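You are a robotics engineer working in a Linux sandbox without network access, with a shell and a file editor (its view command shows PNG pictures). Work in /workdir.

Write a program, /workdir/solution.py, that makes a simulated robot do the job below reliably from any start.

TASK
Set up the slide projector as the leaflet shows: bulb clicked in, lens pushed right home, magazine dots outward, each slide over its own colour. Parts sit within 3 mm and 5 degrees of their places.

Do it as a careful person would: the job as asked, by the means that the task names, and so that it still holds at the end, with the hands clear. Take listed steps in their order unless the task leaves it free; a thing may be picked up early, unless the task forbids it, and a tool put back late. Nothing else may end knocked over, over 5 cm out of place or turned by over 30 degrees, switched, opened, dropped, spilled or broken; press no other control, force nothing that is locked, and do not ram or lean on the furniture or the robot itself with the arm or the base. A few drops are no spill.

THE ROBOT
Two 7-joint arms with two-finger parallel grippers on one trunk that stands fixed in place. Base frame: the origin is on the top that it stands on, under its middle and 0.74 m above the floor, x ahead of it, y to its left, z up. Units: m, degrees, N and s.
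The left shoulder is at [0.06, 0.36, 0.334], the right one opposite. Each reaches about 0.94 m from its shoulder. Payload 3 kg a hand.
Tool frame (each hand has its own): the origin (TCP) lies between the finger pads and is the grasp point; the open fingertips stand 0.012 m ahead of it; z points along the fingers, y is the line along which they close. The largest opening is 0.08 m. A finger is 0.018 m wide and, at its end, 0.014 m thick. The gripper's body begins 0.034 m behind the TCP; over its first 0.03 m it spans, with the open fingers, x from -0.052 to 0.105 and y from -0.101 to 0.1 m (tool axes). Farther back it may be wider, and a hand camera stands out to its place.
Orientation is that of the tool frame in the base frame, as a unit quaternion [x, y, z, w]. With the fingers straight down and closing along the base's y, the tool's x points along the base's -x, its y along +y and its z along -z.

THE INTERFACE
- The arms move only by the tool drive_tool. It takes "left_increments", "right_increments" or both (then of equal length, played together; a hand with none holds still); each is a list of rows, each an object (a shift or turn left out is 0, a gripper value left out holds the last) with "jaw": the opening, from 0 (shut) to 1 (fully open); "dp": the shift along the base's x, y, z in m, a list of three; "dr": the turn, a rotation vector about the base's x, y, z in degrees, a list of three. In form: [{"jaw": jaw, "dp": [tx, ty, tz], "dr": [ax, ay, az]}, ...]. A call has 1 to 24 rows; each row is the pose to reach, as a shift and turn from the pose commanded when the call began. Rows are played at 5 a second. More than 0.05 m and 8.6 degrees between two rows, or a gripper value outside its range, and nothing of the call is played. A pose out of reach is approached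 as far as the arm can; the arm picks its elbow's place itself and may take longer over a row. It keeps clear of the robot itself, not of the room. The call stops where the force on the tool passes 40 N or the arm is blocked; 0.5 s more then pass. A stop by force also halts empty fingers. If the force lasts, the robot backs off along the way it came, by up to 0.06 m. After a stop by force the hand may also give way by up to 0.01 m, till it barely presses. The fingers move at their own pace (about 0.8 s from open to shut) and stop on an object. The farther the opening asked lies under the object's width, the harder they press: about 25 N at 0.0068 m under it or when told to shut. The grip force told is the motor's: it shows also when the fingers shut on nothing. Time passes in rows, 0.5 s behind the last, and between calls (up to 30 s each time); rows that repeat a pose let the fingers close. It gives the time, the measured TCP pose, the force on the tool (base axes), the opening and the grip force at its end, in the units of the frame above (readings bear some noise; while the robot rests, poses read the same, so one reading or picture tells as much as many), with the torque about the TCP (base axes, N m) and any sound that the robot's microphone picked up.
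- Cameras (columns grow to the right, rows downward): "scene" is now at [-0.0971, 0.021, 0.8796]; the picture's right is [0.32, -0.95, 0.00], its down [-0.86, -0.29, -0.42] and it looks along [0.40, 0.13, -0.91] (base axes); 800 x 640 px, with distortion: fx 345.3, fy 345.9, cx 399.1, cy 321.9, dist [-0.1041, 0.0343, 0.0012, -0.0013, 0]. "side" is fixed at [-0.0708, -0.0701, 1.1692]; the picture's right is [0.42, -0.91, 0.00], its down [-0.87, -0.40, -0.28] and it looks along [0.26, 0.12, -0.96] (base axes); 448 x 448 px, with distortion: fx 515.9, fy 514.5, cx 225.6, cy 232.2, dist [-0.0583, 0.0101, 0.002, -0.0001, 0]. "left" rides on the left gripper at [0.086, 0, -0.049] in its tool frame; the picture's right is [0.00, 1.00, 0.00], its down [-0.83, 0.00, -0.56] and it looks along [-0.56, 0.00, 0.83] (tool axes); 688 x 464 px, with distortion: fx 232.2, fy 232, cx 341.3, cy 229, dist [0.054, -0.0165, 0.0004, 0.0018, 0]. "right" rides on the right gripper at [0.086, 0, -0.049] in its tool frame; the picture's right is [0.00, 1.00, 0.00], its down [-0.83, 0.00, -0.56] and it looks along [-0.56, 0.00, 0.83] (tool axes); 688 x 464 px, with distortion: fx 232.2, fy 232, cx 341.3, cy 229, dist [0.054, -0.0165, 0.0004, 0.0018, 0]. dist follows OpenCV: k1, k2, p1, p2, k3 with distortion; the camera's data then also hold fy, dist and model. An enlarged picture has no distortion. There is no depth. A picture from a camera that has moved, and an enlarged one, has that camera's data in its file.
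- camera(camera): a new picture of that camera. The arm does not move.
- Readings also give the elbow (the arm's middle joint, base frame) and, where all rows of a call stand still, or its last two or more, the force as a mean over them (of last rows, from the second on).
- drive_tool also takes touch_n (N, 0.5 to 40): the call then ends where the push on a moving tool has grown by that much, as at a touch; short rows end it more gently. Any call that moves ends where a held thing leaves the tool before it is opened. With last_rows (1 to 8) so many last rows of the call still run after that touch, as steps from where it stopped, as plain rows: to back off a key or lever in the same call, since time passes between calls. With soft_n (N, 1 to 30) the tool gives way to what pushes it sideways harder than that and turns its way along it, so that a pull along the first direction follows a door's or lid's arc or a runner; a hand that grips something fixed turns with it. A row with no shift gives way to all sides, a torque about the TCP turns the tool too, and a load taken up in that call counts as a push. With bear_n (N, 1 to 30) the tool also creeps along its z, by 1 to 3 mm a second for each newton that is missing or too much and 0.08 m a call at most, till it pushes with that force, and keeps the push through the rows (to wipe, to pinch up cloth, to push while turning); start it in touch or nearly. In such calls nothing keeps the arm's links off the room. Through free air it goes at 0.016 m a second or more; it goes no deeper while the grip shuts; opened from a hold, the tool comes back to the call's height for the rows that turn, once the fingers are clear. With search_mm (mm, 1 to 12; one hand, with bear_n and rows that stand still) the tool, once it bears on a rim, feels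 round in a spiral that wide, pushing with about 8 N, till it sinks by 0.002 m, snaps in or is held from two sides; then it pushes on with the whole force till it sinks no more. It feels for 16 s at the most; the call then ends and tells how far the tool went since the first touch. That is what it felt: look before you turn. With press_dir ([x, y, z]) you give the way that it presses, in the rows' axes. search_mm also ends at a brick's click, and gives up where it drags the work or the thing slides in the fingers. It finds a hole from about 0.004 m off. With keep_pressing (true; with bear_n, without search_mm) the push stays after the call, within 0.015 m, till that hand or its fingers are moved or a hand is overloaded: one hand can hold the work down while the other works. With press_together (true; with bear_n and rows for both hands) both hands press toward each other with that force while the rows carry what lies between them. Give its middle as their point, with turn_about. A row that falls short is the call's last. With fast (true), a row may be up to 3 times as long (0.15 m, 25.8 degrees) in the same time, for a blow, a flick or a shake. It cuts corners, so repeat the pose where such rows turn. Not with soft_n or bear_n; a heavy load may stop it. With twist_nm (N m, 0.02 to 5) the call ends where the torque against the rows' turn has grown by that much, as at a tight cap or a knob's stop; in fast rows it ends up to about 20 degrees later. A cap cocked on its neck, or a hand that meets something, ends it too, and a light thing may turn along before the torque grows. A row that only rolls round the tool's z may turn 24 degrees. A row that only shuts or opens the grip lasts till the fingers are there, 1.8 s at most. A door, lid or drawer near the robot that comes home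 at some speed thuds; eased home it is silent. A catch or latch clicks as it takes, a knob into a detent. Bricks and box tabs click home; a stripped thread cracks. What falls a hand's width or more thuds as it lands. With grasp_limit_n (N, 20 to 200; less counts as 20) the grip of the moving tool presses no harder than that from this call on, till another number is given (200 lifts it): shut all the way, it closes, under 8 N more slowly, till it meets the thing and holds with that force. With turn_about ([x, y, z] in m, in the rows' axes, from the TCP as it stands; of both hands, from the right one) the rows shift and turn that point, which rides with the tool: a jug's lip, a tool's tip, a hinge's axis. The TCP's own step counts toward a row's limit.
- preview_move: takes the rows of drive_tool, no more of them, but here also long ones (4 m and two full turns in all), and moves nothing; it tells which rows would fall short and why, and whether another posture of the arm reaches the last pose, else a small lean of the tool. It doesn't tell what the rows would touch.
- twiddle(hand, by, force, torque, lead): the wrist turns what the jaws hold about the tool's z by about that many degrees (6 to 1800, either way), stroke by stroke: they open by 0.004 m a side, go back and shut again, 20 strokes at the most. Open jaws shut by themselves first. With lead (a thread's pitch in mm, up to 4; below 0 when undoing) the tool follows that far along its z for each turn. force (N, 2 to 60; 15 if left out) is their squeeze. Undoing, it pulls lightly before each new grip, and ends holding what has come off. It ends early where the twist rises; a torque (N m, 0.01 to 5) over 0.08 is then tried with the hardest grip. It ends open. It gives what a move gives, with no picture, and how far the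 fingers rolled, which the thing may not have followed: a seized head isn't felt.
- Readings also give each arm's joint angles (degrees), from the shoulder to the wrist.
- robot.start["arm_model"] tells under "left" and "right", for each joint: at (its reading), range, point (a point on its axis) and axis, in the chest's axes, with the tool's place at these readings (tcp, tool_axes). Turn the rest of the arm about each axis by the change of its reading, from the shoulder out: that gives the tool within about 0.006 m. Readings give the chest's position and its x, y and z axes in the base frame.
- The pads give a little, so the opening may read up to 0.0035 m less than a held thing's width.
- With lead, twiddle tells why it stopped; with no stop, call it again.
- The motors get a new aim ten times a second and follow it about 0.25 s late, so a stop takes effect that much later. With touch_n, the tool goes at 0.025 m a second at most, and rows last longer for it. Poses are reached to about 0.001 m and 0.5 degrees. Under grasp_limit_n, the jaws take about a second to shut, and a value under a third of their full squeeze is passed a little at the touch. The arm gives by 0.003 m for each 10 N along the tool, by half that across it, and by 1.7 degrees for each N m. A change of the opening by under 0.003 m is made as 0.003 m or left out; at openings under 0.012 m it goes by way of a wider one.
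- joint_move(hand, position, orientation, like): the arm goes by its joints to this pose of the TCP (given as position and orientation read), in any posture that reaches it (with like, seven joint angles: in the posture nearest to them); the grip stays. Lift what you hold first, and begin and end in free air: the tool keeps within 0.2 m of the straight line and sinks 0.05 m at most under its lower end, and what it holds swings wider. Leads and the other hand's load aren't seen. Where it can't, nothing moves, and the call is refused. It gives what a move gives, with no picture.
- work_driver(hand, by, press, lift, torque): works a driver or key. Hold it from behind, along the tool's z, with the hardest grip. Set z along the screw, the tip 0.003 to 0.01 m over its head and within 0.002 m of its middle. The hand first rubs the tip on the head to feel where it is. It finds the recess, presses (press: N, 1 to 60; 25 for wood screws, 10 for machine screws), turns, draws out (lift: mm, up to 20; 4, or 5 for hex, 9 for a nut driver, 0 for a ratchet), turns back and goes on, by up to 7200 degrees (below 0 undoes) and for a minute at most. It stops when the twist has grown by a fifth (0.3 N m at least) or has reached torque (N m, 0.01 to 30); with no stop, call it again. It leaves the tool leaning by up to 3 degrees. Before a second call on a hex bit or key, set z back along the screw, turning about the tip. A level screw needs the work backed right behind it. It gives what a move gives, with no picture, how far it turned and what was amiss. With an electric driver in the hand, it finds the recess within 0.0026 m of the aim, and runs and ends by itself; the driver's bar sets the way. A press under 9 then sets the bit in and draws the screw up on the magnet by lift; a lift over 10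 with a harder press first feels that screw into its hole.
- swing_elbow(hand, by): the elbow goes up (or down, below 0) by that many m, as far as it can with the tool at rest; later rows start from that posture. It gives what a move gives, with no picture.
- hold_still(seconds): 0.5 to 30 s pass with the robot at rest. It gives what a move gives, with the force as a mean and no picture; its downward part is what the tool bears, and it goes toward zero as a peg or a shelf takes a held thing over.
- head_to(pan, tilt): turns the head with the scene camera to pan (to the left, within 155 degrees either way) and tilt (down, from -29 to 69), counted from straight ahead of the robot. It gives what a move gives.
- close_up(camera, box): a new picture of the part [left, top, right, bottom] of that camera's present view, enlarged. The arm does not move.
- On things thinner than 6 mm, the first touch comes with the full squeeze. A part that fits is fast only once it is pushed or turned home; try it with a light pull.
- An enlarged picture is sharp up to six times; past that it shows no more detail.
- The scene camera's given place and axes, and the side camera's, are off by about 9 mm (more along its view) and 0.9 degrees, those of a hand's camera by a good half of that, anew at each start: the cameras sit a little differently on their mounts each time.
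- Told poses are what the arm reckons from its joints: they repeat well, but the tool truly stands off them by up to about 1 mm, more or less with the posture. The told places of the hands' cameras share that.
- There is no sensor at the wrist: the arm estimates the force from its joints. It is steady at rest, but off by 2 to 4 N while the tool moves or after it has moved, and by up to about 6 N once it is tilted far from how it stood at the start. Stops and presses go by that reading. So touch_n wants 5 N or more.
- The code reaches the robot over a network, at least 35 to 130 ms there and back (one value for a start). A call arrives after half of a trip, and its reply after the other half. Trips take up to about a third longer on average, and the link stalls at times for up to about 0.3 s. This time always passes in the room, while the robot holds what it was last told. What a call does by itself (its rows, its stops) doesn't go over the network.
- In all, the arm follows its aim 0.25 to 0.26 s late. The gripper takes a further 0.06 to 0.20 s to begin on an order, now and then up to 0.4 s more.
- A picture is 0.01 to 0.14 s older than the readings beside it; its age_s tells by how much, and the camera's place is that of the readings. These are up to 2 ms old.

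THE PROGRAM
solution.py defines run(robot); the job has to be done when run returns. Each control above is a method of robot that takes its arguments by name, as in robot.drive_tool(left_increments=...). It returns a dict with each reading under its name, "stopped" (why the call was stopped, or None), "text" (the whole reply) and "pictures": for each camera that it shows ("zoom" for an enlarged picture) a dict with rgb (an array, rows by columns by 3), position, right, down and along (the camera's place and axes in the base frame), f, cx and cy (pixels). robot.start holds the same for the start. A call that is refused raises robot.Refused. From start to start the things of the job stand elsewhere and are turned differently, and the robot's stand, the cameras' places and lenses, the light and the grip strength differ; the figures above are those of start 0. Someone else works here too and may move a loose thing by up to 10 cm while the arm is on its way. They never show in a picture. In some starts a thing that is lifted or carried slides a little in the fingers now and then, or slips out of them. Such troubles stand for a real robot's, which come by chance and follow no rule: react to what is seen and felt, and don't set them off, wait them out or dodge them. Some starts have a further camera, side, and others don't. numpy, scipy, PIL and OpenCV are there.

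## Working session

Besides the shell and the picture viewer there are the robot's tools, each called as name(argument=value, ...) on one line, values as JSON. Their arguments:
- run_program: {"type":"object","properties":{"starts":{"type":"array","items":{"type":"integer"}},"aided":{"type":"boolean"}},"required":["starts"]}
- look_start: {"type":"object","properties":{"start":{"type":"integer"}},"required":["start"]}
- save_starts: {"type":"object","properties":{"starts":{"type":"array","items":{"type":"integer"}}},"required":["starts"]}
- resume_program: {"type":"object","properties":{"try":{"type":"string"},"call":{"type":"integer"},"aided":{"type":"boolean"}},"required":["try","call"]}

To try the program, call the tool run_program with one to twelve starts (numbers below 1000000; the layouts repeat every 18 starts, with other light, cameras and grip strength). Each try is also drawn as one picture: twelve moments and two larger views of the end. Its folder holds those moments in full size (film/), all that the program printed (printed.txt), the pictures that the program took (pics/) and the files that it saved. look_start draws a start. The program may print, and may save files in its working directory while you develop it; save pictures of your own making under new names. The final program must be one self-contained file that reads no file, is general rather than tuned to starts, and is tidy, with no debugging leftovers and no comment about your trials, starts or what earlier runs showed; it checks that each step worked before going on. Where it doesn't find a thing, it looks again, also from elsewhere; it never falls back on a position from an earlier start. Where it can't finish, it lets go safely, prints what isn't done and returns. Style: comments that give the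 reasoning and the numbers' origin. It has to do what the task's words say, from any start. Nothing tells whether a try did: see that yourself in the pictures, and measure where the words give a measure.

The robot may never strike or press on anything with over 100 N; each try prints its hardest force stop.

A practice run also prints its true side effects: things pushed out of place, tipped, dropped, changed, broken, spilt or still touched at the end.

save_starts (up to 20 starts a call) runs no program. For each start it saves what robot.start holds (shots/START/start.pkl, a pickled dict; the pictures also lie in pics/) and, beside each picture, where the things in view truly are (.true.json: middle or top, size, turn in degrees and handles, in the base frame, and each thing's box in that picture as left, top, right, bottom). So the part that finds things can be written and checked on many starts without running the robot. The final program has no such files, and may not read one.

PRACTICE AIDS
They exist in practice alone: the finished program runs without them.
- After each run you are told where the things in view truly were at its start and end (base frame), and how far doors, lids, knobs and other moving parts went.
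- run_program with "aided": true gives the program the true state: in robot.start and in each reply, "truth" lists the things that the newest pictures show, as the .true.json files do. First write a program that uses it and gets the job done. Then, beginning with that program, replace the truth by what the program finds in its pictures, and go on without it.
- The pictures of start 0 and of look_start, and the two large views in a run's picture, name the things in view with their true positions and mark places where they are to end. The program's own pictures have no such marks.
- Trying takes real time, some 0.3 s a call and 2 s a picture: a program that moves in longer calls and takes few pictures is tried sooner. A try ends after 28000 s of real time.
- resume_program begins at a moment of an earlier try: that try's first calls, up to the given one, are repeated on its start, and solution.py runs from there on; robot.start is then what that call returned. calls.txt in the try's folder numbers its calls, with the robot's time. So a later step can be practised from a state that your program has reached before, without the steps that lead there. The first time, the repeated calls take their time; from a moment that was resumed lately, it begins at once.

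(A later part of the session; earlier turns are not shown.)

```bash
cd /workdir; cat src/head.py src/kin.py src/room.py
```

```text
import itertools
from collections import namedtuple

import cv2
import numpy as np
from scipy import ndimage
from scipy.spatial import ConvexHull
from scipy.spatial.transform import Rotation


# ---------------------------------------------------------------- small geometry
SIGNS = np.array(list(itertools.product((-1, 1), repeat=3)))  # the corners of a cube


def unit(v):
    v = np.asarray(v, float)
    return v / np.linalg.norm(v, axis=-1, keepdims=True)


def pose(p=(0, 0, 0), rot=None):
    """A 4 x 4 pose from a place and a rotation matrix."""
    T = np.eye(4)
    T[:3, 3] = p
    if rot is not None:
        T[:3, :3] = rot
    return T


def turn(axis, degrees):
    """A pose that only turns about x, y or z."""
    return pose(rot=Rotation.from_euler(axis, degrees, degrees=True).as_matrix())


def shift(x=0.0, y=0.0, z=0.0):
    return pose((x, y, z))


def twist(v):
    """The pose for a shift v[:3] and a rotation vector v[3:] (radians)."""
    return pose(v[:3], Rotation.from_rotvec(v[3:]).as_matrix())


def inv(T):
    return pose(-T[:3, :3].T @ T[:3, 3], T[:3, :3].T)


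def squared(T):
    """The pose with its axes set at true right angles again; rounding errors would grow otherwise."""
    return pose(T[:3, 3], Rotation.from_matrix(T[:3, :3]).as_matrix())


def apply(T, points):
    return np.asarray(points) @ T[:3, :3].T + T[:3, 3]


def apart(A, B):
    """Distance (m) and angle (degrees) between two poses."""
    return (np.linalg.norm(A[:3, 3] - B[:3, 3]),
            np.degrees(Rotation.from_matrix(A[:3, :3].T @ B[:3, :3]).magnitude()))


def between(A, B, s):
    """The pose at the share s of the straight way from A to B."""
    v = Rotation.from_matrix(B[:3, :3] @ A[:3, :3].T).as_rotvec()
    return pose(A[:3, 3] + s * (B[:3, 3] - A[:3, 3]), Rotation.from_rotvec(s * v).as_matrix() @ A[:3, :3])


def yaw_of(T):
    return np.degrees(np.arctan2(T[1, 0], T[0, 0]))


# ---------------------------------------------------------------- the arms' kinematics
# Link table (a, d, alpha in degrees; Craig's convention), as the axes of arm_model give it.
LINKS = [(0, 0.334, 0), (0, 0, -90), (0, 0.316, 90), (0.0825, 0, 90), (-0.0825, 0.384, -90), (0, 0, 90),
         (0.088, 0, 90)]
TOOL_LENGTH = 0.207  # from the sixth axis to the TCP, along the seventh
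ANGLE_ZERO = np.array([0, 0, 0, 0, 0, 180, 0.0])
ANGLE_SIGN = {"right": np.array([1, 1, 1, -1, 1, -1, 1.0]), "left": np.array([-1, 1, -1, -1, -1, -1, -1.0])}
LOW = np.array([-164, -99, -164, 6, -164, -33, -209.0])
HIGH = np.array([164, 99, 164, 174, 164, 179, 119.0])
FOOT = {"left": np.array([0.06, 0.36, 0.0]), "right": np.array([0.06, -0.36, 0.0])}
OTHER = {"left": "right", "right": "left"}
FLANGE = shift(z=TOOL_LENGTH) @ turn("z", 180)


def link_frames(hand, angles):
    """Frames of the seven links and of the tool, (n, 8, 4, 4), for n rows of joint readings."""
    q = np.radians(np.atleast_2d(angles) * ANGLE_SIGN[hand] + ANGLE_ZERO)
    out = np.zeros((len(q), 8, 4, 4))
    T = pose(FOOT[hand])
    for i, (a, d, alpha) in enumerate(LINKS):
        c, s = np.cos(q[:, i]), np.sin(q[:, i])
        ca, sa = np.cos(np.radians(alpha)), np.sin(np.radians(alpha))
        A = np.zeros((len(q), 4, 4))
        A[:, 0, 0], A[:, 0, 1], A[:, 0, 3] = c, -s, a
        A[:, 1, 0], A[:, 1, 1], A[:, 1, 2], A[:, 1, 3] = s * ca, c * ca, -sa, -sa * d
        A[:, 2, 0], A[:, 2, 1], A[:, 2, 2], A[:, 2, 3] = s * sa, c * sa, ca, ca * d
        A[:, 3, 3] = 1
        T = out[:, i] = T @ A
    out[:, 7] = T @ FLANGE
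    return out


def tool_pose(hand, angles):
    return link_frames(hand, angles)[0, 7]


def postures(hand, T, step=4.0):
    """All joint readings that put the tool at T, in closed form for a grid of the last joint's angle."""
    a7 = np.arange(LOW[6] + 1, HIGH[6], step)
    q7 = np.radians(a7 * ANGLE_SIGN[hand][6])
    F7 = T @ inv(FLANGE)
    z7 = F7[:3, 2]
    x6 = np.outer(np.cos(q7), F7[:3, 0]) - np.outer(np.sin(q7), F7[:3, 1])
    y6 = -z7
    z6 = np.cross(x6, y6)
    w = F7[:3, 3] - LINKS[6][0] * x6 - FOOT[hand] - [0, 0, LINKS[0][1]]  # shoulder to wrist
    upper, fore, offset = LINKS[2][1], LINKS[4][1], LINKS[3][0]
    l1, l2 = np.hypot(upper, offset), np.hypot(fore, offset)
    reach = np.linalg.norm(w, axis=1)
    with np.errstate(invalid="ignore", divide="ignore"):
        inner = np.arccos((l1 ** 2 + l2 ** 2 - reach ** 2) / (2 * l1 * l2))
        q4 = inner - np.pi - np.arctan2(offset, upper) - np.arctan2(offset, fore)
        # The wrist seen from the shoulder, in the fourth link's plane: along its x and along the forearm.
        wx = -offset + offset * np.cos(q4) + upper * np.sin(q4)
        wy = fore - offset * np.sin(q4) + upper * np.cos(q4)
        u, v = (w * x6).sum(1), w @ y6
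        phase, swing = np.arctan2(u, v), np.arccos(wy / np.hypot(u, v))
        found = []
        for branch in (1, -1):
            q6 = (phase + branch * swing + np.pi / 2) % (2 * np.pi) - np.pi / 2
            z5 = np.sin(q6)[:, None] * x6 + np.cos(q6)[:, None] * y6
            x5 = np.cos(q6)[:, None] * x6 - np.sin(q6)[:, None] * y6
            x4 = (w - wy[:, None] * z5) / wx[:, None]
            z4 = np.cross(x4, z5)
            q5 = np.arctan2(-(x5 * z4).sum(1), (x5 * x4).sum(1))
            x3 = np.cos(q4)[:, None] * x4 - np.sin(q4)[:, None] * z5
            z3 = np.sin(q4)[:, None] * x4 + np.cos(q4)[:, None] * z5
            for side in (1, -1):
                q2 = side * np.arccos(np.clip(z3[:, 2], -1, 1))
                q1 = np.arctan2(side * z3[:, 1], side * z3[:, 0])
                z2 = np.stack([-np.sin(q1), np.cos(q1), 0 * q1], 1)
                q3 = np.arctan2((x3 * z2).sum(1), (x3 * np.cross(z2, z3)).sum(1))
                q = np.degrees(np.stack([q1, q2, q3, q4, q5, q6, q7], 1))
                found.append((q - ANGLE_ZERO) * ANGLE_SIGN[hand])
        found = np.vstack(found)
        return found[((found > LOW) & (found < HIGH)).all(1)]


def follow(hand, angles, T):
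    """Where the least joint motion takes each posture when the tool goes to T; NaN where it doesn't get there."""
    angles = np.array(angles, float, ndmin=2)
    for _ in range(7):
        F = link_frames(hand, angles)
        axes, tool = F[:, :7, :3, 2] * ANGLE_SIGN[hand][:, None], F[:, 7]
        J = np.concatenate([np.cross(axes, tool[:, None, :3, 3] - F[:, :7, :3, 3]), axes], -1)
        error = np.hstack([T[:3, 3] - tool[:, :3, 3],
                           Rotation.from_matrix(T[:3, :3] @ tool[:, :3, :3].transpose(0, 2, 1)).as_rotvec()])
        step = J @ np.linalg.solve(J.transpose(0, 2, 1) @ J + 1e-5 * np.eye(6), error[..., None])
        angles += np.clip(np.degrees(step[..., 0]), -20, 20)
    angles[np.abs(error).max(1) > 0.001] = np.nan
    return angles


# ---------------------------------------------------------------- what may collide
def box(x0, x1, y0, y1, z0, z1):
    """A box from its limits in mm, as (pose, half sizes in m)."""
    low, high = np.array([x0, y0, z0]) / 1000, np.array([x1, y1, z1]) / 1000
    return pose((low + high) / 2), np.abs(high - low) / 2


def placed(T, boxes):
    return [(T @ B, half) for B, half in boxes]


def stacked(boxes):
    return np.array([B for B, _ in boxes]), np.array([half for _, half in boxes])


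def chain(*balls):
    """Balls (x, y, z, radius in mm) strung 35 mm apart at most along the given ones."""
    balls = np.array(balls, float)
    out = [balls[:1]]
    for a, b in zip(balls, balls[1:]):
        n = int(np.ceil(np.linalg.norm(b[:3] - a[:3]) / 35))
        out.append(a + np.arange(1, n + 1)[:, None] / n * (b - a))
    return np.vstack(out) / 1000


# The arm's hull, link by link in the frames of link_frames, measured in pictures of the arm.
LINK_BALLS = [chain((0, 0, -170, 58), (0, -25, -85, 60), (0, -72, 0, 60), (0, -5, 0, 58)),
              chain((0, 0, 72, 60), (0, -85, 25, 60), (0, -170, 0, 58)),
              chain((0, 0, -115, 58), (10, 10, -60, 60), (82, 55, 0, 58), (82, 0, 0, 56)),
              chain((0, 0, 55, 58), (-72, 60, 10, 60), (-82, 110, 0, 58)),
              chain((0, 0, -245, 58), (0, 12, -195, 58), (0, 72, -130, 36), (0, 88, -60, 36), (0, 76, 0, 54)),
              chain((0, 0, 5, 54), (88, 28, 0, 54), (88, -15, 0, 48)),
              chain((0, 0, 72, 47))]
BALLS = np.vstack(LINK_BALLS)
BALL_LINK = np.concatenate([np.full(len(b), i) for i, b in enumerate(LINK_BALLS)])
# What stands still of the robot: the arms' feet, and the head's pole with its plate.
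FRAME_BALLS = np.vstack([chain((0, 0, 0, 72), (0, 0, 50, 66), (0, 0, 141, 56)) + np.append(foot, 0) for foot in FOOT.values()]
                        + [chain((0, 0, 15, 58)), chain((-12, 0, 100, 28), (-150, 0, 950, 34))])
FOOT_BOXES = [box(-154, 0, -66, 66, 0, 14), box(-130, 10, -64, 64, 0, 75), box(-110, 0, -48, 48, 0, 110)] + [
    part for side in (1, -1) for part in placed(turn("z", side * 11), [box(-125, 20, 0, side * 93.5, 0, 14),
                                                                        box(0, 32, 0, side * 82, 0, 14)])]
FRAME_BOXES = [part for foot in FOOT.values() for part in placed(pose(foot), FOOT_BOXES)] + [box(-130, 72, -30, 30, 40, 105)]
# The arms' own control keeps a hand, but not its fingers, out of a column about each foot, as preview_move tells.
# The hand's body and rear block have to stay 12 mm farther out than its camera. The columns are set 5 mm too
# slim here, since narrow ways are avoided anyway and the control itself is asked before each approach.
KEEP_OUT = np.vstack([chain((65, 354, 30, 82), (65, 354, 190, 82)), chain((65, -360, 30, 88), (65, -360, 190, 88))])
# Body, rear block, camera, its bracket and the wrist's handle, in the tool frame.
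HAND_BOXES = [box(-22, 22, -102, 102, -112, -34), box(-53, -22, -46, 46, -86, -44), box(72, 106, -15, 15, -82, -41),
              box(22, 80, -8, 8, -102, -64), box(-30, 30, -95, 95, -148, -112)]


def hand_boxes(width):
    """The hand with its fingers at this opening (m); a finger's shank bends outward behind the pad."""
    w = width * 500
    return HAND_BOXES + [box(-x, x, s * (w + y0), s * (w + y1), z0, z1) for s in (1, -1) for x, y0, y1, z0, z1
                         in ((9, 0, 14.4, -6, 12), (9.5, 8, 21, -15, -6), (10.5, 10, 27, -34, -15))]


def arm_balls(frames):
    """Centres of the hull's balls, (n, balls, 3)."""
    F = frames[:, BALL_LINK]
    return np.einsum("nbij,bj->nbi", F[..., :3, :3], BALLS[:, :3]) + F[..., :3, 3]


def ball_gap(centres, radii, others):
    """Least gap between moving balls (n, b, 3) and balls (x, y, z, r), which are fixed or move too."""
    others = np.broadcast_to(others, (len(centres),) + others.shape[-2:])
    d2 = ((centres ** 2).sum(-1)[:, :, None] + (others[..., :3] ** 2).sum(-1)[:, None]
          - 2 * centres @ others[..., :3].transpose(0, 2, 1))
    return (np.sqrt(np.maximum(d2, 0)) - radii[:, None] - others[:, None, :, 3]).min((1, 2))


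def ball_box_gap(centres, radii, frames, halves):
    """Least gap between balls (n or 1, b, 3) and boxes (n or 1, k, 4, 4)."""
    local = (centres[:, None] - frames[:, :, None, :3, 3]) @ frames[:, :, :3, :3]
    out = np.abs(local) - halves[:, None]
    depth = np.minimum(np.maximum(np.maximum(out[..., 0], out[..., 1]), out[..., 2]), 0)
    out = np.maximum(out, 0)
    return (np.sqrt(np.einsum("nkbi,nkbi->nkb", out, out)) + depth - radii).min((1, 2))


def box_gap(moving, moving_halves, fixed, fixed_halves, enough=0.06):
    """Least gap between moving boxes (n, k, 4, 4) and fixed ones, by separating axes, told up to `enough`."""
    offset = np.einsum("mji,nkmj->nkmi", fixed[:, :3, :3], moving[:, :, None, :3, 3] - fixed[:, :3, 3])
    rough = (np.linalg.norm(np.maximum(np.abs(offset) - fixed_halves, 0), axis=-1)
             - np.linalg.norm(moving_halves, axis=1)[:, None])
    n, k, m = np.nonzero(rough < enough)
    gap = np.full(len(moving), enough)
    if len(n):
        t, a, b = offset[n, k, m], fixed_halves[m], moving_halves[k]
        C = fixed[m, :3, :3].transpose(0, 2, 1) @ moving[n, k, :3, :3]
        A = np.abs(C)
        best = np.maximum((np.abs(t) - a - np.einsum("pij,pj->pi", A, b)).max(1),
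                          (np.abs(np.einsum("pi,pij->pj", t, C)) - b - np.einsum("pi,pij->pj", a, A)).max(1))
        i1, i2 = [1, 2, 0], [2, 0, 1]
        across = (np.abs(t[:, i2, None] * C[:, i1] - t[:, i1, None] * C[:, i2])
                  - a[:, i1, None] * A[:, i2] - a[:, i2, None] * A[:, i1]
                  - b[:, None, i1] * A[:, :, i2] - b[:, None, i2] * A[:, :, i1])
        length = np.sqrt(np.maximum(1 - C ** 2, 1e-9))
        best = np.maximum(best, np.where(length > 0.1, across / length, -1).max((1, 2)))
        np.minimum.at(gap, n, best)
    return gap


def corners(boxes):
    """The eight corners of each box, in one list."""
    return np.vstack([apply(T, SIGNS * half) for T, half in boxes])


class Space:
    """The room, the robot's frame and the resting arm, as one moving arm meets them."""

    def __init__(self, hand, boxes, other_angles, other_boxes):
        self.hand = hand
        self.room = stacked(FRAME_BOXES + list(boxes))
        frames = link_frames(OTHER[hand], other_angles)
        self.fixed = np.vstack([FRAME_BALLS, np.column_stack([arm_balls(frames)[0], BALLS[:, 3]])])
        self.other_tool = stacked(placed(frames[0, 7], other_boxes))

    def tool_gap(self, tools, hull):
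        """Gap to the room's things, and height over the table, of the hand's boxes at tool poses (n, 4, 4)."""
        boxes, halves = stacked(hull)
        boxes = tools[:, None] @ boxes
        low = (boxes[..., 2, 3] - (np.abs(boxes[..., 2, :3]) * halves).sum(-1)).min(1)
        gap = np.minimum(box_gap(boxes, halves, *self.room),
                         ball_box_gap(FRAME_BALLS[None, :, :3], FRAME_BALLS[:, 3], boxes, halves))
        for some, more in ((np.s_[:2], 0.012), (np.s_[2:len(HAND_BOXES)], 0)):
            gap = np.minimum(gap, ball_box_gap(KEEP_OUT[None, :, :3], KEEP_OUT[:, 3] + more, boxes[:, some], halves[some]))
        return gap, low

    def link_gaps(self, angles, hull):
        """Gap of the links to the room, and of the arm and hand to the robot's two arms."""
        frames = link_frames(self.hand, angles)
        centres, radii = arm_balls(frames), BALLS[:, 3]
        boxes, halves = stacked(hull)
        boxes = frames[:, 7, None] @ boxes
        far, inner, fore = BALL_LINK >= 2, BALL_LINK <= 3, BALL_LINK == 4
        outer = np.arange(len(BALLS)) >= np.argmax(fore) + 3  # the forearm's root always lies near the upper arm
        room = np.minimum(ball_box_gap(centres[:, far], radii[far], self.room[0][None], self.room[1]),
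                          (centres[:, far, 2] - radii[far]).min(1))
        own = np.concatenate([centres, np.broadcast_to(radii[:, None], centres.shape[:2] + (1,))], -1)
        other = self.fixed[len(FRAME_BALLS):]
        robot = np.min([ball_gap(centres[:, far], radii[far], self.fixed),
                        ball_gap(centres[:, outer], radii[outer], own[:, BALL_LINK <= 1]),
                        ball_box_gap(centres[:, far], radii[far], self.other_tool[0][None], self.other_tool[1]),
                        ball_box_gap(other[None, :, :3], other[:, 3], boxes, halves),
                        ball_box_gap(centres[:, inner], radii[inner], boxes, halves),
                        # The hand's corner may come near the forearm beside it; the joints' ranges allow for that.
                        ball_box_gap(centres[:, fore], radii[fore], boxes, halves) + 0.015], 0)
        return room, robot

    def gaps(self, angles, hull):
        """For each posture the least gap to the room and to the robot."""
        room, robot = self.link_gaps(angles, hull)
        tools = link_frames(self.hand, angles)[:, 7]
        boxes, halves = stacked(hull)
        return np.array([np.min([room, *self.tool_gap(tools, hull)], 0),
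                         np.minimum(robot, box_gap(tools[:, None] @ boxes, halves, *self.other_tool))])

    def best_posture(self, ways, hull, near=None, limit=np.inf):
        """The cheapest of several ways for the tool, and the posture to begin it in: (cost, index, angles).

        A way is (cost, tool poses). A posture costs for its twist, for joints near their limits and for narrow
        gaps, all along the way. The index is None if no way costs less than the limit.
        """
        found = []
        for index, (cost, poses) in enumerate(ways):
            start = postures(self.hand, poses[-1]) if cost < limit else []
            if not len(start):
                continue
            line = [start[np.argsort(strain(start))[:40:2]]]
            for T in poses[-2::-1]:
                ahead = follow(self.hand, line[-1], T)
                line = [q[np.isfinite(ahead[:, 0])] for q in line + [ahead]]
                if not len(line[0]):
                    break
            line = np.stack(line[::-1], 1)
            costs = cost + strain(line).max(1) + (np.abs(np.diff(line, axis=1)).max((1, 2), initial=0) / 50) ** 2
            if near is not None:
                costs += np.abs(line[:, 0] - near).max(1) / 150
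            found += [(c, index, q) for c, q in zip(costs, line) if c < limit]
        found.sort(key=lambda entry: entry[0])
        best = (limit, None, None)
        for first in range(0, min(len(found), 240), 12):
            batch = [entry for entry in found[first:first + 12] if entry[0] < best[0]]
            if not batch:
                break
            gaps = np.array(self.link_gaps(np.vstack([line[[0, -1]] for _, _, line in batch]), hull))
            for (cost, index, line), (room, robot) in zip(batch, gaps.reshape(2, -1, 2).min(2).T):
                cost += narrowness(room, 0.012, 0.05) + narrowness(robot, 0.013, 0.045)
                if cost < best[0]:
                    best = (cost, index, line[0])
        return best

    def route(self, start, goal, hull):
        """Corners of a way in joint space that keeps clear (less so only near an end that isn't), or None."""
        ends = np.array([start, goal])
        end_gaps = self.gaps(ends, hull)

        def free(a, b):
            line = a + np.linspace(0, 1, int(np.abs(b - a).max() / 3) + 2)[:, None] * (b - a)
            # From each end's own gap, the demand grows by half a millimetre for each degree travelled.
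            away = np.abs(line[:, None] - ends).max(-1) * 0.0005
            need = np.minimum((end_gaps[:, None] - 0.002 + away).min(-1), [[0.03], [0.02]])
            return all((self.gaps(line[i], hull) >= need[:, i]).all() for i in (np.s_[::-5], np.s_[:]))

        def shortened(way):
            kept, i = [], 0
            while i < len(way) - 1:
                i = next(j for j in range(len(way) - 1, i, -1) if j == i + 1 or free(way[i], way[j]))
                kept.append(way[i])
            return kept

        if free(start, goal):
            return [goal]
        # Grow a tree from each end. Their first branches go straight up, which mostly does it.
        trees = [([start], [-1]), ([goal], [-1])]
        for nodes, parents in trees:
            for _ in range(3):
                above = follow(self.hand, nodes[-1], shift(z=0.06) @ tool_pose(self.hand, nodes[-1]))[0]
                if ((above > LOW + 3) & (above < HIGH - 3)).all() and free(nodes[-1], above):
                    parents.append(len(nodes) - 1)
                    nodes.append(above)
        pairs = sorted(itertools.product(range(len(trees[0][0])), range(len(trees[1][0]))), key=sum)[1:]
        rng = np.random.default_rng(0)
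        for attempt in range(800):
            if not pairs:
                side = attempt % 2
                (nodes, parents), (far_nodes, _) = trees[side], trees[1 - side]
                centre = start + rng.random() * (goal - start)
                aim = centre + rng.random() * (EASY - centre) + rng.normal(size=7) * (15 + attempt * 0.1)
                aim = np.clip(aim, LOW + 6, HIGH - 6)
                i = int(np.argmin(np.linalg.norm(np.array(nodes) - aim, axis=1)))
                new = nodes[i] + (aim - nodes[i]) * min(1, rng.uniform(15, 60) / np.abs(aim - nodes[i]).max())
                if not free(nodes[i], new):
                    continue
                nodes.append(new)
                parents.append(i)
                j = int(np.argmin(np.linalg.norm(np.array(far_nodes) - new, axis=1)))
                pairs = [(j, len(nodes) - 1) if side else (len(nodes) - 1, j)]
            pair = pairs.pop(0)
            if free(trees[0][0][pair[0]], trees[1][0][pair[1]]):
                halves = []
                for (nodes, parents), i in zip(trees, pair):
                    halves.append([nodes[i]])
                    while parents[i] >= 0:
                        i = parents[i]
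                        halves[-1].append(nodes[i])
                return shortened(halves[0][::-1] + halves[1])
        return None


EASY = np.array([0, -15, 0, 125, 0, 70, -45.0])  # elbow up, wrist straight, the last joint in mid range


def strain(angles):
    """What a posture costs: its twist from the easy one, and joints within 25 degrees of a limit."""
    margin = np.minimum(angles - LOW, HIGH - angles) - [0, 15, 0, 4, 0, 0, 0]  # it won't fold back tighter than this
    cost = (((angles - EASY) / [110, 120, 70, 200, 70, 150, 300]) ** 2 + (np.maximum(25 - margin, 0) / 13) ** 2).sum(-1)
    return np.where(margin.min(-1) < 3, np.inf, cost)


def narrowness(gap, least, ample):
    """What a gap costs: nothing if it is ample, 3 if it is the least that will do."""
    return np.inf if gap < least else 3 * (max(ample - gap, 0) / (ample - least)) ** 2
```

```bash
cd /workdir; cat src/edges.py src/parts.py
```

```text
# ---------------------------------------------------------------- fitting a part's edges to pictures
class Shape:
    """A part as the camera sees it: points on its edges, and convex solids that hide what lies behind.

    Each point has the edge's direction, the normals of the two faces that meet there, a radius if the edge
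    is rounded, and a tone. A rounded edge, and a cylinder's flank, show only as an outline. The tone says
    how the part differs from whatever lies beyond its outline (see Shot.channels); 0 stands for unknown.
    Its spots are points that show a colour from whichever side. All sizes are given in mm.
    """

    def __init__(self, spacing=2.0):
        self.spacing, self.rows, self.solids, self.spots, self.key = spacing, [], [], {}, None

    def paint(self, colour, *limits):
        """Spots all through a box; "not red" marks where the red has to end. The first box is what to look for."""
        ranges = [np.linspace(a, b, min(int(abs(b - a) / 6) + 1, 5)) for a, b in zip(limits[::2], limits[1::2])]
        spots = np.array(list(itertools.product(*ranges))) / 1000
        self.spots[colour] = np.vstack([self.spots.get(colour, spots[:0]), spots])
        self.key = self.key or (colour, spots.mean(0))

    def edge(self, points, along, normal1, normal2, radius=0.0, tone=(0, 0, 0), outline=False):
        points = np.atleast_2d(points) / 1000
        for side in (1, -1) if radius else (0,):
            columns = [along, normal1, normal2, tone, [radius / 1000, side, outline]]
            self.rows.append(np.hstack([points] + [np.broadcast_to(c, points.shape) for c in columns]))

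    def line(self, a, b, *args, **kwargs):
        a, b = np.array(a, float), np.array(b, float)
        n = max(1, int(round(np.linalg.norm(b - a) / self.spacing)))
        self.edge(a + (np.arange(n)[:, None] + 0.5) / n * (b - a), unit(b - a), *args, **kwargs)

    def solid(self, corners):
        planes = ConvexHull(np.array(corners, float) / 1000).equations
        self.solids.append(np.unique(planes.round(7), axis=0))

    def block(self, x0, x1, y0, y1, z0, z1, radius=0.0, edges=True, **kwargs):
        low, high = np.minimum([x0, y0, z0], [x1, y1, z1]), np.maximum([x0, y0, z0], [x1, y1, z1])
        middle, half = (low + high) / 2, (high - low) / 2 - radius
        self.solid([middle + s * (half + radius * axis) for s in SIGNS for axis in np.eye(3)])
        for i, j, k in ((0, 1, 2), (1, 2, 0), (2, 0, 1)) if edges else ():
            for s in SIGNS[SIGNS[:, i] < 0]:
                n1, n2 = np.eye(3)[j] * s[j], np.eye(3)[k] * s[k]
                a = middle + s * half
                self.line(a, a + 2 * half * np.eye(3)[i], n1, n2, radius, **kwargs)

    def bar(self, section, start, end, axes, ends=True, **kwargs):
        """A convex section (a, b) drawn out from start to end; axes names the axes of a, b and the length."""
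        A = np.eye(3)[["xyz".index(c) for c in axes]]
        section = np.array(section, float)
        self.solid([np.append(p, c) @ A for p in section for c in (start, end)])
        sides = np.roll(section, -1, 0) - section
        normals = unit(sides[:, ::-1] * [1, -1])
        normals *= np.sign((normals * (section - section.mean(0))).sum(1))[:, None]
        normals = np.column_stack([normals, np.zeros(len(section))]) @ A
        for i, p in enumerate(section):
            self.line(np.append(p, start) @ A, np.append(p, end) @ A, normals[i - 1], normals[i], **kwargs)
            for c, way in ((start, np.sign(start - end)), (end, np.sign(end - start))) if ends else ():
                self.line(np.append(p, c) @ A, np.append(p + sides[i], c) @ A, normals[i], way * A[2], **kwargs)

    def ring(self, centre, axis, r, at, normal1, normal2, radius=0.0, **kwargs):
        """A circular edge about an axis; the normals are (outward, along the axis)."""
        u, v, w = np.roll(np.eye(3), -"xyz".index(axis) - 1, 0)
        angle = np.linspace(0, 2 * np.pi, max(8, int(2 * np.pi * r / self.spacing)), endpoint=False)[:, None]
        out = np.cos(angle) * u + np.sin(angle) * v
        n1, n2 = (unit(n[0] * out + n[1] * w) for n in (normal1, normal2))
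        self.edge(centre + at * w + r * out, np.cross(w, out), n1, n2, radius, **kwargs)
        return centre + at * w + r * out

    def drum(self, centre, axis, r, start, end, rims=(True, True), flanks=True, hides=True, **kwargs):
        u, v, w = np.roll(np.eye(3), -"xyz".index(axis) - 1, 0)
        centre = np.array(centre, float)
        if hides:
            self.solid([centre + c * w + r * (np.cos(a) * u + np.sin(a) * v)
                        for a in np.arange(16) * np.pi / 8 for c in (start, end)])
        if flanks:
            self.line(centre + start * w, centre + end * w, [0, 0, 0], [0, 0, 0], r, **kwargs)
        for shown, at, way in zip(rims, (start, end), (-1, 1)):
            if shown:
                self.ring(centre, axis, r, at, (1, 0), (0, way), **kwargs)

    def seen_from(self, eye):
        """Edge points as seen from eye, their directions, outward normals and tones, and which of them show."""
        rows = np.vstack(self.rows)
        points, along, n1, n2, tone = (rows[:, i:i + 3] for i in range(0, 15, 3))
        radius, side, outline = rows[:, 15:].T
        view = eye - points
        across = view - (view * along).sum(1)[:, None] * along
        distance = np.maximum(np.linalg.norm(across, axis=1), 1e-6)
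        across /= distance[:, None]
        lean = np.minimum(radius / distance, 1)[:, None]
        out = lean * across + np.sqrt(1 - lean ** 2) * side[:, None] * np.cross(along, across)
        front1, front2 = (n1 * view).sum(1) > 0, (n2 * view).sum(1) > 0
        rounded = radius > 0
        shows = np.where(rounded, ((out * n1).sum(1) >= 0) & ((out * n2).sum(1) >= 0),
                         np.where(outline > 0, front1 != front2, front1 | front2))
        shows &= distance > 0.25 * np.linalg.norm(view, axis=1)  # an edge seen end-on tells nothing
        points = points + radius[:, None] * out
        shows[shows] = ~hidden(points[shows], eye, self.solids)
        tone = tone * (rounded | (front1 != front2))[:, None]
        return points, along, np.where(rounded[:, None], out, n1 + n2), tone, shows


def hidden(points, eye, solids, skin=0.0003):
    """Which points have a convex solid between them and the eye; a solid's skin doesn't hide."""
    out = np.zeros(len(points), bool)
    for planes in solids:
        here = points @ planes[:, :3].T + planes[:, 3] + skin
        there = planes[:, :3] @ eye + planes[:, 3] + skin
        with np.errstate(divide="ignore", invalid="ignore"):
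            cross = here / (here - there)
        enter = np.where(here > 0, np.where(there > 0, 2, cross), 0).max(1)
        leave = np.where((there > 0) & (here <= 0), cross, 1).min(1)
        out |= enter < leave
    return out


def box_solids(boxes):
    """Boxes as convex solids."""
    return [np.column_stack([n, -n @ T[:3, 3] - np.tile(half, 2)])
            for T, half in boxes for n in [np.vstack([T[:3, :3].T, -T[:3, :3].T])]]


def told_pose(picture):
    return squared(pose(picture["position"], np.array([picture["right"], picture["down"], picture["along"]]).T))


class Shot:
    """An enlarged picture (these have no distortion) and where it was taken from."""

    def __init__(self, picture, T):
        self.pose = T
        self.rgb = np.asarray(picture["rgb"])
        self.f, self.centre = picture["f"], np.array([picture["cx"], picture["cy"]])
        self.size = np.array(self.rgb.shape[1::-1])
        self.boxes, self.balls = [], np.zeros((0, 4))  # the robot's own parts, which may be in the way
        r, g, b = np.moveaxis(np.log(cv2.GaussianBlur(self.rgb.astype(np.float32), (0, 0), 0.8) + 30), -1, 0)
        # Brightness, warmth and greenness. Shade changes only the first, so the two others weigh more.
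        self.channels = np.dstack([(r + g + b) / 3, (r - b) * 1.2, (g - (r + b) / 2) * 1.5])

    @property
    def eye(self):
        return self.pose[:3, 3]

    def project(self, points):
        local = ((points - self.eye).reshape(-1, 3) @ self.pose[:3, :3]).reshape(np.shape(points))
        return local[..., :2] / np.maximum(local[..., 2:], 1e-4) * self.f + self.centre

    def rays(self, pixels):
        xy = (np.asarray(pixels, float) - self.centre) / self.f
        return np.concatenate([xy, np.ones_like(xy[..., :1])], -1) @ self.pose[:3, :3].T

    def on_level(self, pixels, z):
        """Where the pixels' rays meet the level z."""
        rays = self.rays(pixels)
        return self.eye + rays * ((z - self.eye[2]) / np.minimum(rays[..., 2], -1e-3))[..., None]

    def sees(self, points, screens=(), border=4):
        pixels = self.project(points)
        ok = ((pixels > border) & (pixels < self.size - 1 - border)).all(1)
        ok[ok] = ~hidden(points[ok], self.eye, box_solids(self.boxes) + list(screens))
        if len(self.balls):
            way = points - self.eye
            to_ball = self.balls[:, :3] - self.eye
            s = np.clip(way @ to_ball.T / (way ** 2).sum(1)[:, None], 0, 1)
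            miss = np.linalg.norm(s[..., None] * way[:, None] - to_ball, axis=-1)
            ok &= (miss > self.balls[:, 3]).all(1)
        return ok

    def sample(self, image, pixels):
        flat = pixels.reshape(-1, pixels.shape[-2], 2).astype(np.float32)
        values = cv2.remap(image, flat[..., 0], flat[..., 1], cv2.INTER_LINEAR, borderMode=cv2.BORDER_REPLICATE)
        return values.reshape(pixels.shape[:-1] + image.shape[2:])


class Marks:
    """For each visible edge point of a posed shape: the picture's best edges across it, within `reach` (m)."""

    def __init__(self, shape, T, shot, reach, screens=(), most=900):
        points, along, outward, tone, shows = shape.seen_from(apply(inv(T), shot.eye))
        self.expected = shows.sum()
        shows[shows] = shot.sees(apply(T, points[shows]), screens)
        self.index = np.nonzero(shows)[0]
        if len(self.index) > most:
            self.index = self.index[np.linspace(0, len(self.index) - 1, most).astype(int)]
        self.shot, self.points, self.share = shot, points[self.index], shows.sum() / max(self.expected, 1)
        along, outward, tone = along[self.index], outward[self.index], tone[self.index]
        self.pixels = shot.project(apply(T, self.points))
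        if not len(self.index):
            return
        tangent = unit(shot.project(apply(T, self.points + 1e-4 * along)) - self.pixels + 1e-12)
        self.normal = tangent[:, ::-1] * [1, -1]
        beyond = shot.project(apply(T, self.points + 1e-4 * outward)) - self.pixels
        self.normal *= np.where((beyond * self.normal).sum(1) < 0, -1, 1)[:, None]
        self.scale = shot.f / np.median(apply(inv(shot.pose) @ T, self.points)[:, 2])  # pixels for a metre
        n = int(np.ceil(max(reach * self.scale, 3))) + 2
        across = self.pixels[:, None] + np.arange(-n, n + 1)[:, None] * self.normal[:, None]
        profile = np.mean([shot.sample(shot.channels, across + s * tangent[:, None]) for s in range(-4, 5, 2)], 0)
        step = profile[:, :-2] - profile[:, 2:]
        slope = np.linalg.norm(step, axis=-1)
        left, middle, right = slope[:, :-2], slope[:, 1:-1], slope[:, 2:]
        # Any clear edge counts about the same; a step of 0.06 (a few grey levels) counts half.
        strength = np.where((middle > left) & (middle >= right), middle ** 2 / (middle ** 2 + 0.06 ** 2), 0)
        strength *= np.where((step[:, 1:-1] * tone[:, None]).sum(-1) < 0, 0.1, 1)
        offset = np.arange(-n + 2, n - 1) + 0.5 * (left - right) / np.minimum(left - 2 * middle + right, -1e-9)
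        best = np.argsort(-strength, 1)[:, :6]
        self.strength = np.take_along_axis(strength, best, 1)
        self.offset = np.where(self.strength > 0, np.take_along_axis(offset, best, 1), 1e3)

    def shifts(self, T):
        """How far each point moves across its edge, in pixels, if the part stands at T."""
        return ((self.shot.project(apply(T, self.points)) - self.pixels) * self.normal).sum(1)

    def slopes(self, T, axes):
        """The points' shifts for each metre along, and radian about, these axes (a pose in the shape's frame)."""
        return np.stack([self.shifts(T @ axes @ twist(d * 1e-6) @ inv(axes)) * 1e6 for d in np.eye(6)], 1)

    def width(self, blur):
        return max(blur * self.scale, 0.8)

    def agreement(self, shifts, blur):
        """For each point and edge, 0 to 1: how well that edge of the picture lies within about `blur` (m) of it."""
        return self.strength / (1 + ((self.offset - shifts[:, None]) / self.width(blur)) ** 2) ** 2

    def scores(self, moves, slopes, blur):
        """The summed agreement for many moves at once, from some 200 of the points."""
        every = len(self.index) // 200 + 1
        shifts = np.float32(moves @ slopes[::every].T / self.width(blur))
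        best = np.zeros_like(shifts)
        for strength, offset in zip(np.float32(self.strength[::every].T), np.float32(self.offset[::every].T / self.width(blur))):
            np.maximum(best, strength / np.square(1 + np.square(offset - shifts)), out=best)
        return best.mean(1) * len(self.index)


def fit(shape, T, shots, spread, reach, screens=(), axes=None, blur=0.00025):
    """Move a shape until its edges lie on the pictures' edges.

    spread is how far the true pose may be from T, in m and degrees, along and about the given axes (a pose;
    the base's axes through the shape's origin if left out); reach is how far the edges are sought. Gives the
    pose, the share of the visible edge points that found an edge there, and the share that was in view.
    """
    spread = np.append(spread[:3], np.radians(spread[3:])) + 1e-7
    prior = pose(T[:3, 3]) if axes is None else axes
    axes = inv(T) @ prior
    rng = np.random.default_rng(0)

    def departure(T):
        D = inv(prior) @ T @ axes
        return np.append(D[:3, 3], Rotation.from_matrix(D[:3, :3]).as_rotvec())

    for stage in range(4):
        marks = [m for m in (Marks(shape, T, s, reach, screens) for s in shots) if len(m.index) >= 8]
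        if not marks:
            return T, 0.0, 0.0
        slopes = [m.slopes(T, axes) for m in marks]
        count = sum(len(m.index) for m in marks)
        move, start = np.zeros(6), departure(T)
        if stage == 0 and reach > 0.001:
            # Parallel edges make false fits, so try many poses at once and close in on the best few.
            leverage = np.sqrt(np.mean(np.vstack([(J / m.scale) ** 2 for J, m in zip(slopes, marks)]), 0))
            step, kept = np.minimum(spread, 0.4 * reach / (leverage + 1e-9)), np.zeros((1, 6))
            for narrow in (1, 0.45, 0.2, 0.1):
                tries = np.vstack([kept, kept[rng.integers(len(kept), size=500)] + rng.normal(size=(500, 6)) * step * narrow])
                score = sum(m.scores(tries, J, max(reach * narrow * 0.25, blur)) for J, m in zip(slopes, marks)) / count
                kept = tries[np.argsort(0.002 * (((tries + start) / spread) ** 2).sum(1) - score)[:12]]
            move = kept[0]
        for width in (2.5, 2, 1.5, 1, 1, 1) if stage < 2 else (1, 1, 1):
            H, g = np.diag(spread ** -2.0), -(move + start) / spread ** 2
            for J, m in zip(slopes, marks):
                shifts = J @ move
                w = m.agreement(shifts, blur * width)
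                pull = (w * (m.offset - shifts[:, None])).sum(1) / (w.sum(1) + 1e-9)
                # Neighbouring points err alike, so ten of them count as one measurement.
                w = w.max(1) / m.width(blur) ** 2 * 0.1
                H += (J.T * w) @ J
                g += J.T @ (w * pull)
            move = move + np.linalg.solve(H, g)
        T = squared(T @ axes @ twist(move) @ inv(axes))
        reach = max(reach / 3, 4 * blur)
    found = sum(m.agreement(J @ move, 2 * blur).max(1).sum() for J, m in zip(slopes, marks)) / count
    return T, found, max(m.share for m in marks)


# ---------------------------------------------------------------- the parts
# All sizes are in mm. They were measured by fitting these edge models to enlarged pictures.
X, Y, Z = np.eye(3)
O = np.zeros(3)
DARK, WARM, COOL = (-1, 0, 0), (0, 1, 0), (0, -1, 0)  # tones, against the wood


def fingers_shape(width):
    """The fingers' clearest lines as the hand's own camera sees them, in the tool frame."""
    s = Shape(0.7)
    for side in (1, -1):
        for a, b in (((9, 9.3, -5), (9, 9.3, 7)), ((9, 14.26, -5), (9, 14.15, 7)), ((9, 1.5, 9.5), (9, 12.5, 9.5)),
                     ((-9, 1.5, -5.4), (-9, 6.5, -5.4)), ((8, 7.96, -6), (-8, 7.96, -6)),
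                     ((9.2, 16.08, -7), (9.2, 24.5, -20)), ((9.2, 8.58, -7), (9.2, 15.4, -18)),
                     ((-9.2, 8.6, -7), (-9.2, 14.5, -18))):
            s.line(*((np.array([a, b]) + Y * width * 500) * [1, side, 1]), X, X)
    return s


def feet_shape():
    """The outline of the arms' foot plates on the table, as the head's camera sees it."""
    outline = [(72, 0), (69, 20), (60.5, 37.5), (48, 52.5), (34.5, 62.5), (24, 69.5), (15, 83), (9, 90), (3, 94), (-5, 94),
               (-135, 68), (-146, 51), (-152, 33), (-154.5, 15), (-154.5, -15), (-152, -33), (-146, -51), (-135, -70)]
    s = Shape(3.0)
    for foot in FOOT.values():
        points = [foot * 1000 + [x, -y * np.sign(foot[1]), 0] for x, y in outline]
            s.line(a, b, Z, Z)
    return s


AXIS_Y, AXIS_Z = 42, 84  # the projector's optical axis, in its frame: x toward the lens, z up from the table
SOCKET_X, CONDENSER_X, FILTER_X, TRAY_Y = -93, -54, -18, -54
PITCH = 22  # of the magazine's slots and dots


def projector_shape():
    s = Shape()
    s.block(-125, 125, -95, 95, -10, 50, 6)
    s.block(-113, 3, AXIS_Y - 36, AXIS_Y + 36, 47, 58.2, 2.5)
    s.block(-113, 3, AXIS_Y - 36, AXIS_Y + 36, 50, 51, outline=True)
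    socket = np.array([SOCKET_X, AXIS_Y, 0])
    s.drum(socket, "z", 13, 58, 70, hides=False)
    s.drum(socket, "z", 13, 58, 66.5, rims=(False, False), flanks=False)
    s.ring(socket, "z", 8.2, 70, (0, 1), (-1, 1))
    for side in (1, -1):
        for x, half in ((CONDENSER_X, 8.4), (FILTER_X, 5.9)):
            back = [(30.5, 58), (30.5, 83.8), (28.6, 83.8), (26.4, 80.4), (26.4, 58)]
            s.bar([(AXIS_Y + side * y, z) for y, z in back], x - half, x + half, "yzx")
            for way in (1, -1):
                cheek = [(0, 58), (0, 83.8), (0.8, 83.8), (3, 80.4), (3, 58)]
                s.bar([(x + way * (half - d), z) for d, z in cheek], AXIS_Y + side * 20.2, AXIS_Y + side * 26.4, "xzy")
        wall = [(0, 50), (0, 59), (2.2, 59), (4.1, 56.6), (4.1, 50)]
        s.bar([(side * (64 - d), z) for d, z in wall], TRAY_Y - 34.2, TRAY_Y + 34.2, "xzy")
        s.bar([(TRAY_Y + side * (34.2 - d), z) for d, z in wall], -60, 60, "yzx", ends=False)
    s.block(14, 36, AXIS_Y - 34, AXIS_Y + 34, 45, 118, 3)
    s.block(13.7, 15, AXIS_Y - 17, AXIS_Y + 17, 72, 96)
    barrel = np.array([0, AXIS_Y, AXIS_Z])
    s.drum(barrel, "x", 24.5, 36, 78, rims=(False, True), hides=False)
    s.drum(barrel, "x", 24.5, 36, 73.5, rims=(False, False), flanks=False)
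    s.ring(barrel, "x", 20.5, 78, (0, 1), (-1, 1))
    s.ring(barrel, "x", 18.5, 76, (-1, 1), (-1, 0))
    # Only what shows whether or not the parts are in.
    s.paint("enamel", 75, 117, -87, 5, 50, 50)
    s.paint("enamel", -117, -75, -87, -5, 50, 50)
    s.paint("enamel", 10, 117, 87, 87, 50, 50)
    for way in (1, -1):
        s.paint("not enamel", way * 150, way * 150, -80, 0, 25, 25)
        s.paint("not enamel", 10, 110, way * 120, way * 120, 25, 25)
    return s


PROJECTOR_BOXES = ([box(-125, 125, -95, 95, 0, 50), box(-113, 3, 6, 78, 50, 58), box(-106, -80, 29, 55, 58, 70),
                    box(14, 36, 8, 76, 50, 118), box(36, 78, 17.5, 66.5, 50, 100), box(36, 78, 26, 58, 100, 108.5),
                    box(-64, 64, -88.2, -84, 50, 59), box(-64, 64, -24, -19.8, 50, 59),
                    box(-64, -60, -84, -24, 50, 59), box(60, 64, -84, -24, 50, 59)]
                   + [box(x - half, x + half, AXIS_Y + side * 20, AXIS_Y + side * 30.5, 58, 84)
                      for x, half in ((CONDENSER_X, 8.4), (FILTER_X, 5.9)) for side in (1, -1)])


def bulb_shape():
    """Along z: base, flange, glass, cap."""
    s = Shape(1.0)
    s.drum(O, "z", 7.8, -27.6, -17.6, rims=(True, False))
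    s.ring(O, "z", 6.9, -28.5, (0, -1), (1, -1))
    s.drum(O, "z", 12.2, -17.6, -12.6)
    s.drum(O, "z", 13.9, -8, 20, rims=(False, False), tone=COOL)
    s.ring(O, "z", 13.9, 18.2, (1, 0), (1, 0))
    s.ring(O, "z", 7, 20, (1, 0), (0, 1), 6.8, tone=COOL)
    s.paint("brass", -3, 3, -3, 3, -25, -18)
    s.paint("black", -4, 4, -4, 4, 24, 24)
    s.paint("glass", -7, 7, -7, 7, -2, 10)
    return s


def lens_shape():
    """Along z: the tube, then the ribbed ring with the glass in its end."""
    s = Shape(1.5)
    s.drum(O, "z", 18, -34.5, 4)
    s.ring(O, "z", 16.5, -36, (0, -1), (1, -1))
    s.drum(O, "z", 22.8, 4, 34.8)
    s.ring(O, "z", 17.8, 35.8, (0, 1), (0, 1))
    s.paint("black", -13, 13, -13, 13, 14, 28)
    s.paint("steel", -8, 8, -8, 8, -28, -12)
    for way in (1, -1):
        s.paint("not black", 0, 0, way * 42, way * 42, 10, 30)
        s.paint("not steel", 0, 0, way * 35, way * 35, -30, -10)
    return s


def plate_shape(colour, thickness, side, rounding, glass=0.0):
    """A square frame, x across it."""
    s = Shape(1.0)
    s.paint(colour, 0, 0, -22, 22, side / 2 - 1.5, side / 2 - 1.5)
    s.paint("not " + colour, 0, 0, -22, 22, side / 2 + 8, side / 2 + 8)
    for way in (1, -1):
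        s.paint(colour, 0, 0, way * (side / 2 - 2), way * (side / 2 - 2), 20 if colour == "grey" else 4, 20)
        s.paint("not " + colour, way * (thickness / 2 + 5), way * (thickness / 2 + 5), -18, 18, side / 2 + 3, side / 2 + 3)
    s.block(-thickness / 2, thickness / 2, -side / 2, side / 2, -side / 2, side / 2, rounding)
    for way in (1, -1) if glass else ():
        s.ring(O, "x", glass, way * thickness / 2, (0, way), (0, way))
    return s


def cover_shape():
    s = Shape()
    s.block(-62, 62, -40, 40, 0, 78)
    s.block(-25, 25, -7, 7, 73, 96, 2.5)
    s.paint("black", -18, 18, -3, 3, 91, 91)
    for way in (1, -1):
        s.paint("enamel", way * 42, way * 56, -34, 34, 78, 78)
        s.paint("enamel", -56, 56, way * 34, way * 34, 78, 78)
    return s


def magazine_shape():
    """The dots are on its -y side."""
    s = Shape()
    for k in range(-2, 4):
        back, front = max((k - 1) * PITCH + 2, -59), min(k * PITCH - 2, 59)
        top = ([(back, 26), (back + 2, 28)] if k > -2 else [(back, 28)]) + (
            [(front - 2, 28), (front, 26)] if k < 3 else [(front, 28)])
        s.bar([(back, 0)] + top + [(front, 0)], -26.2, 26.2, "xzy", ends=False)
    for side in (1, -1):
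        s.bar([(side * y, z) for y, z in ((29, 0), (29, 28), (27.6, 28), (26.2, 26.2), (26.2, 0))], -59, 59, "yzx")
    s.paint("black", -54, 54, -24, 24, 26, 26)
    for way in (1, -1):
        s.paint("not black", -54, 54, way * 45, way * 45, 14, 14)
        s.paint("not black", way * 75, way * 75, -24, 24, 14, 14)
    return s


def block_shape():
    """The wooden block with a hole for the bulb."""
    s = Shape(2.0)
    s.block(-30, 30, -30, 30, 0, 19)
    s.ring(O, "z", 8.5, 19, (0, 1), (0, 1))
    s.paint("hole", -3, 3, -3, 3, 19, 19)
    for way in (1, -1):
        s.paint("pine", way * 24, way * 24, -24, 24, 19, 19)
        s.paint("pine", -12, 12, way * 24, way * 24, 19, 19)
    return s


def leaflet_shape():
    """A card folded to a roof, the printed side toward -y."""
    s = Shape(6.0)
    s.bar([(-96.5, 0), (52, 265), (96.5, 0)], -210, 210, "yzx")
    for z in (15, 70, 130, 190):
        y = -96.5 + z * 148.5 / 265
        s.paint("white", -195, 195, y, y, z, z)
        s.paint("not white", -235, -235, y, y, z, z)
        s.paint("not white", 235, 235, y, y, z, z)
    s.paint("not white", -195, 195, -120, -120, 0, 0)
    return s
```

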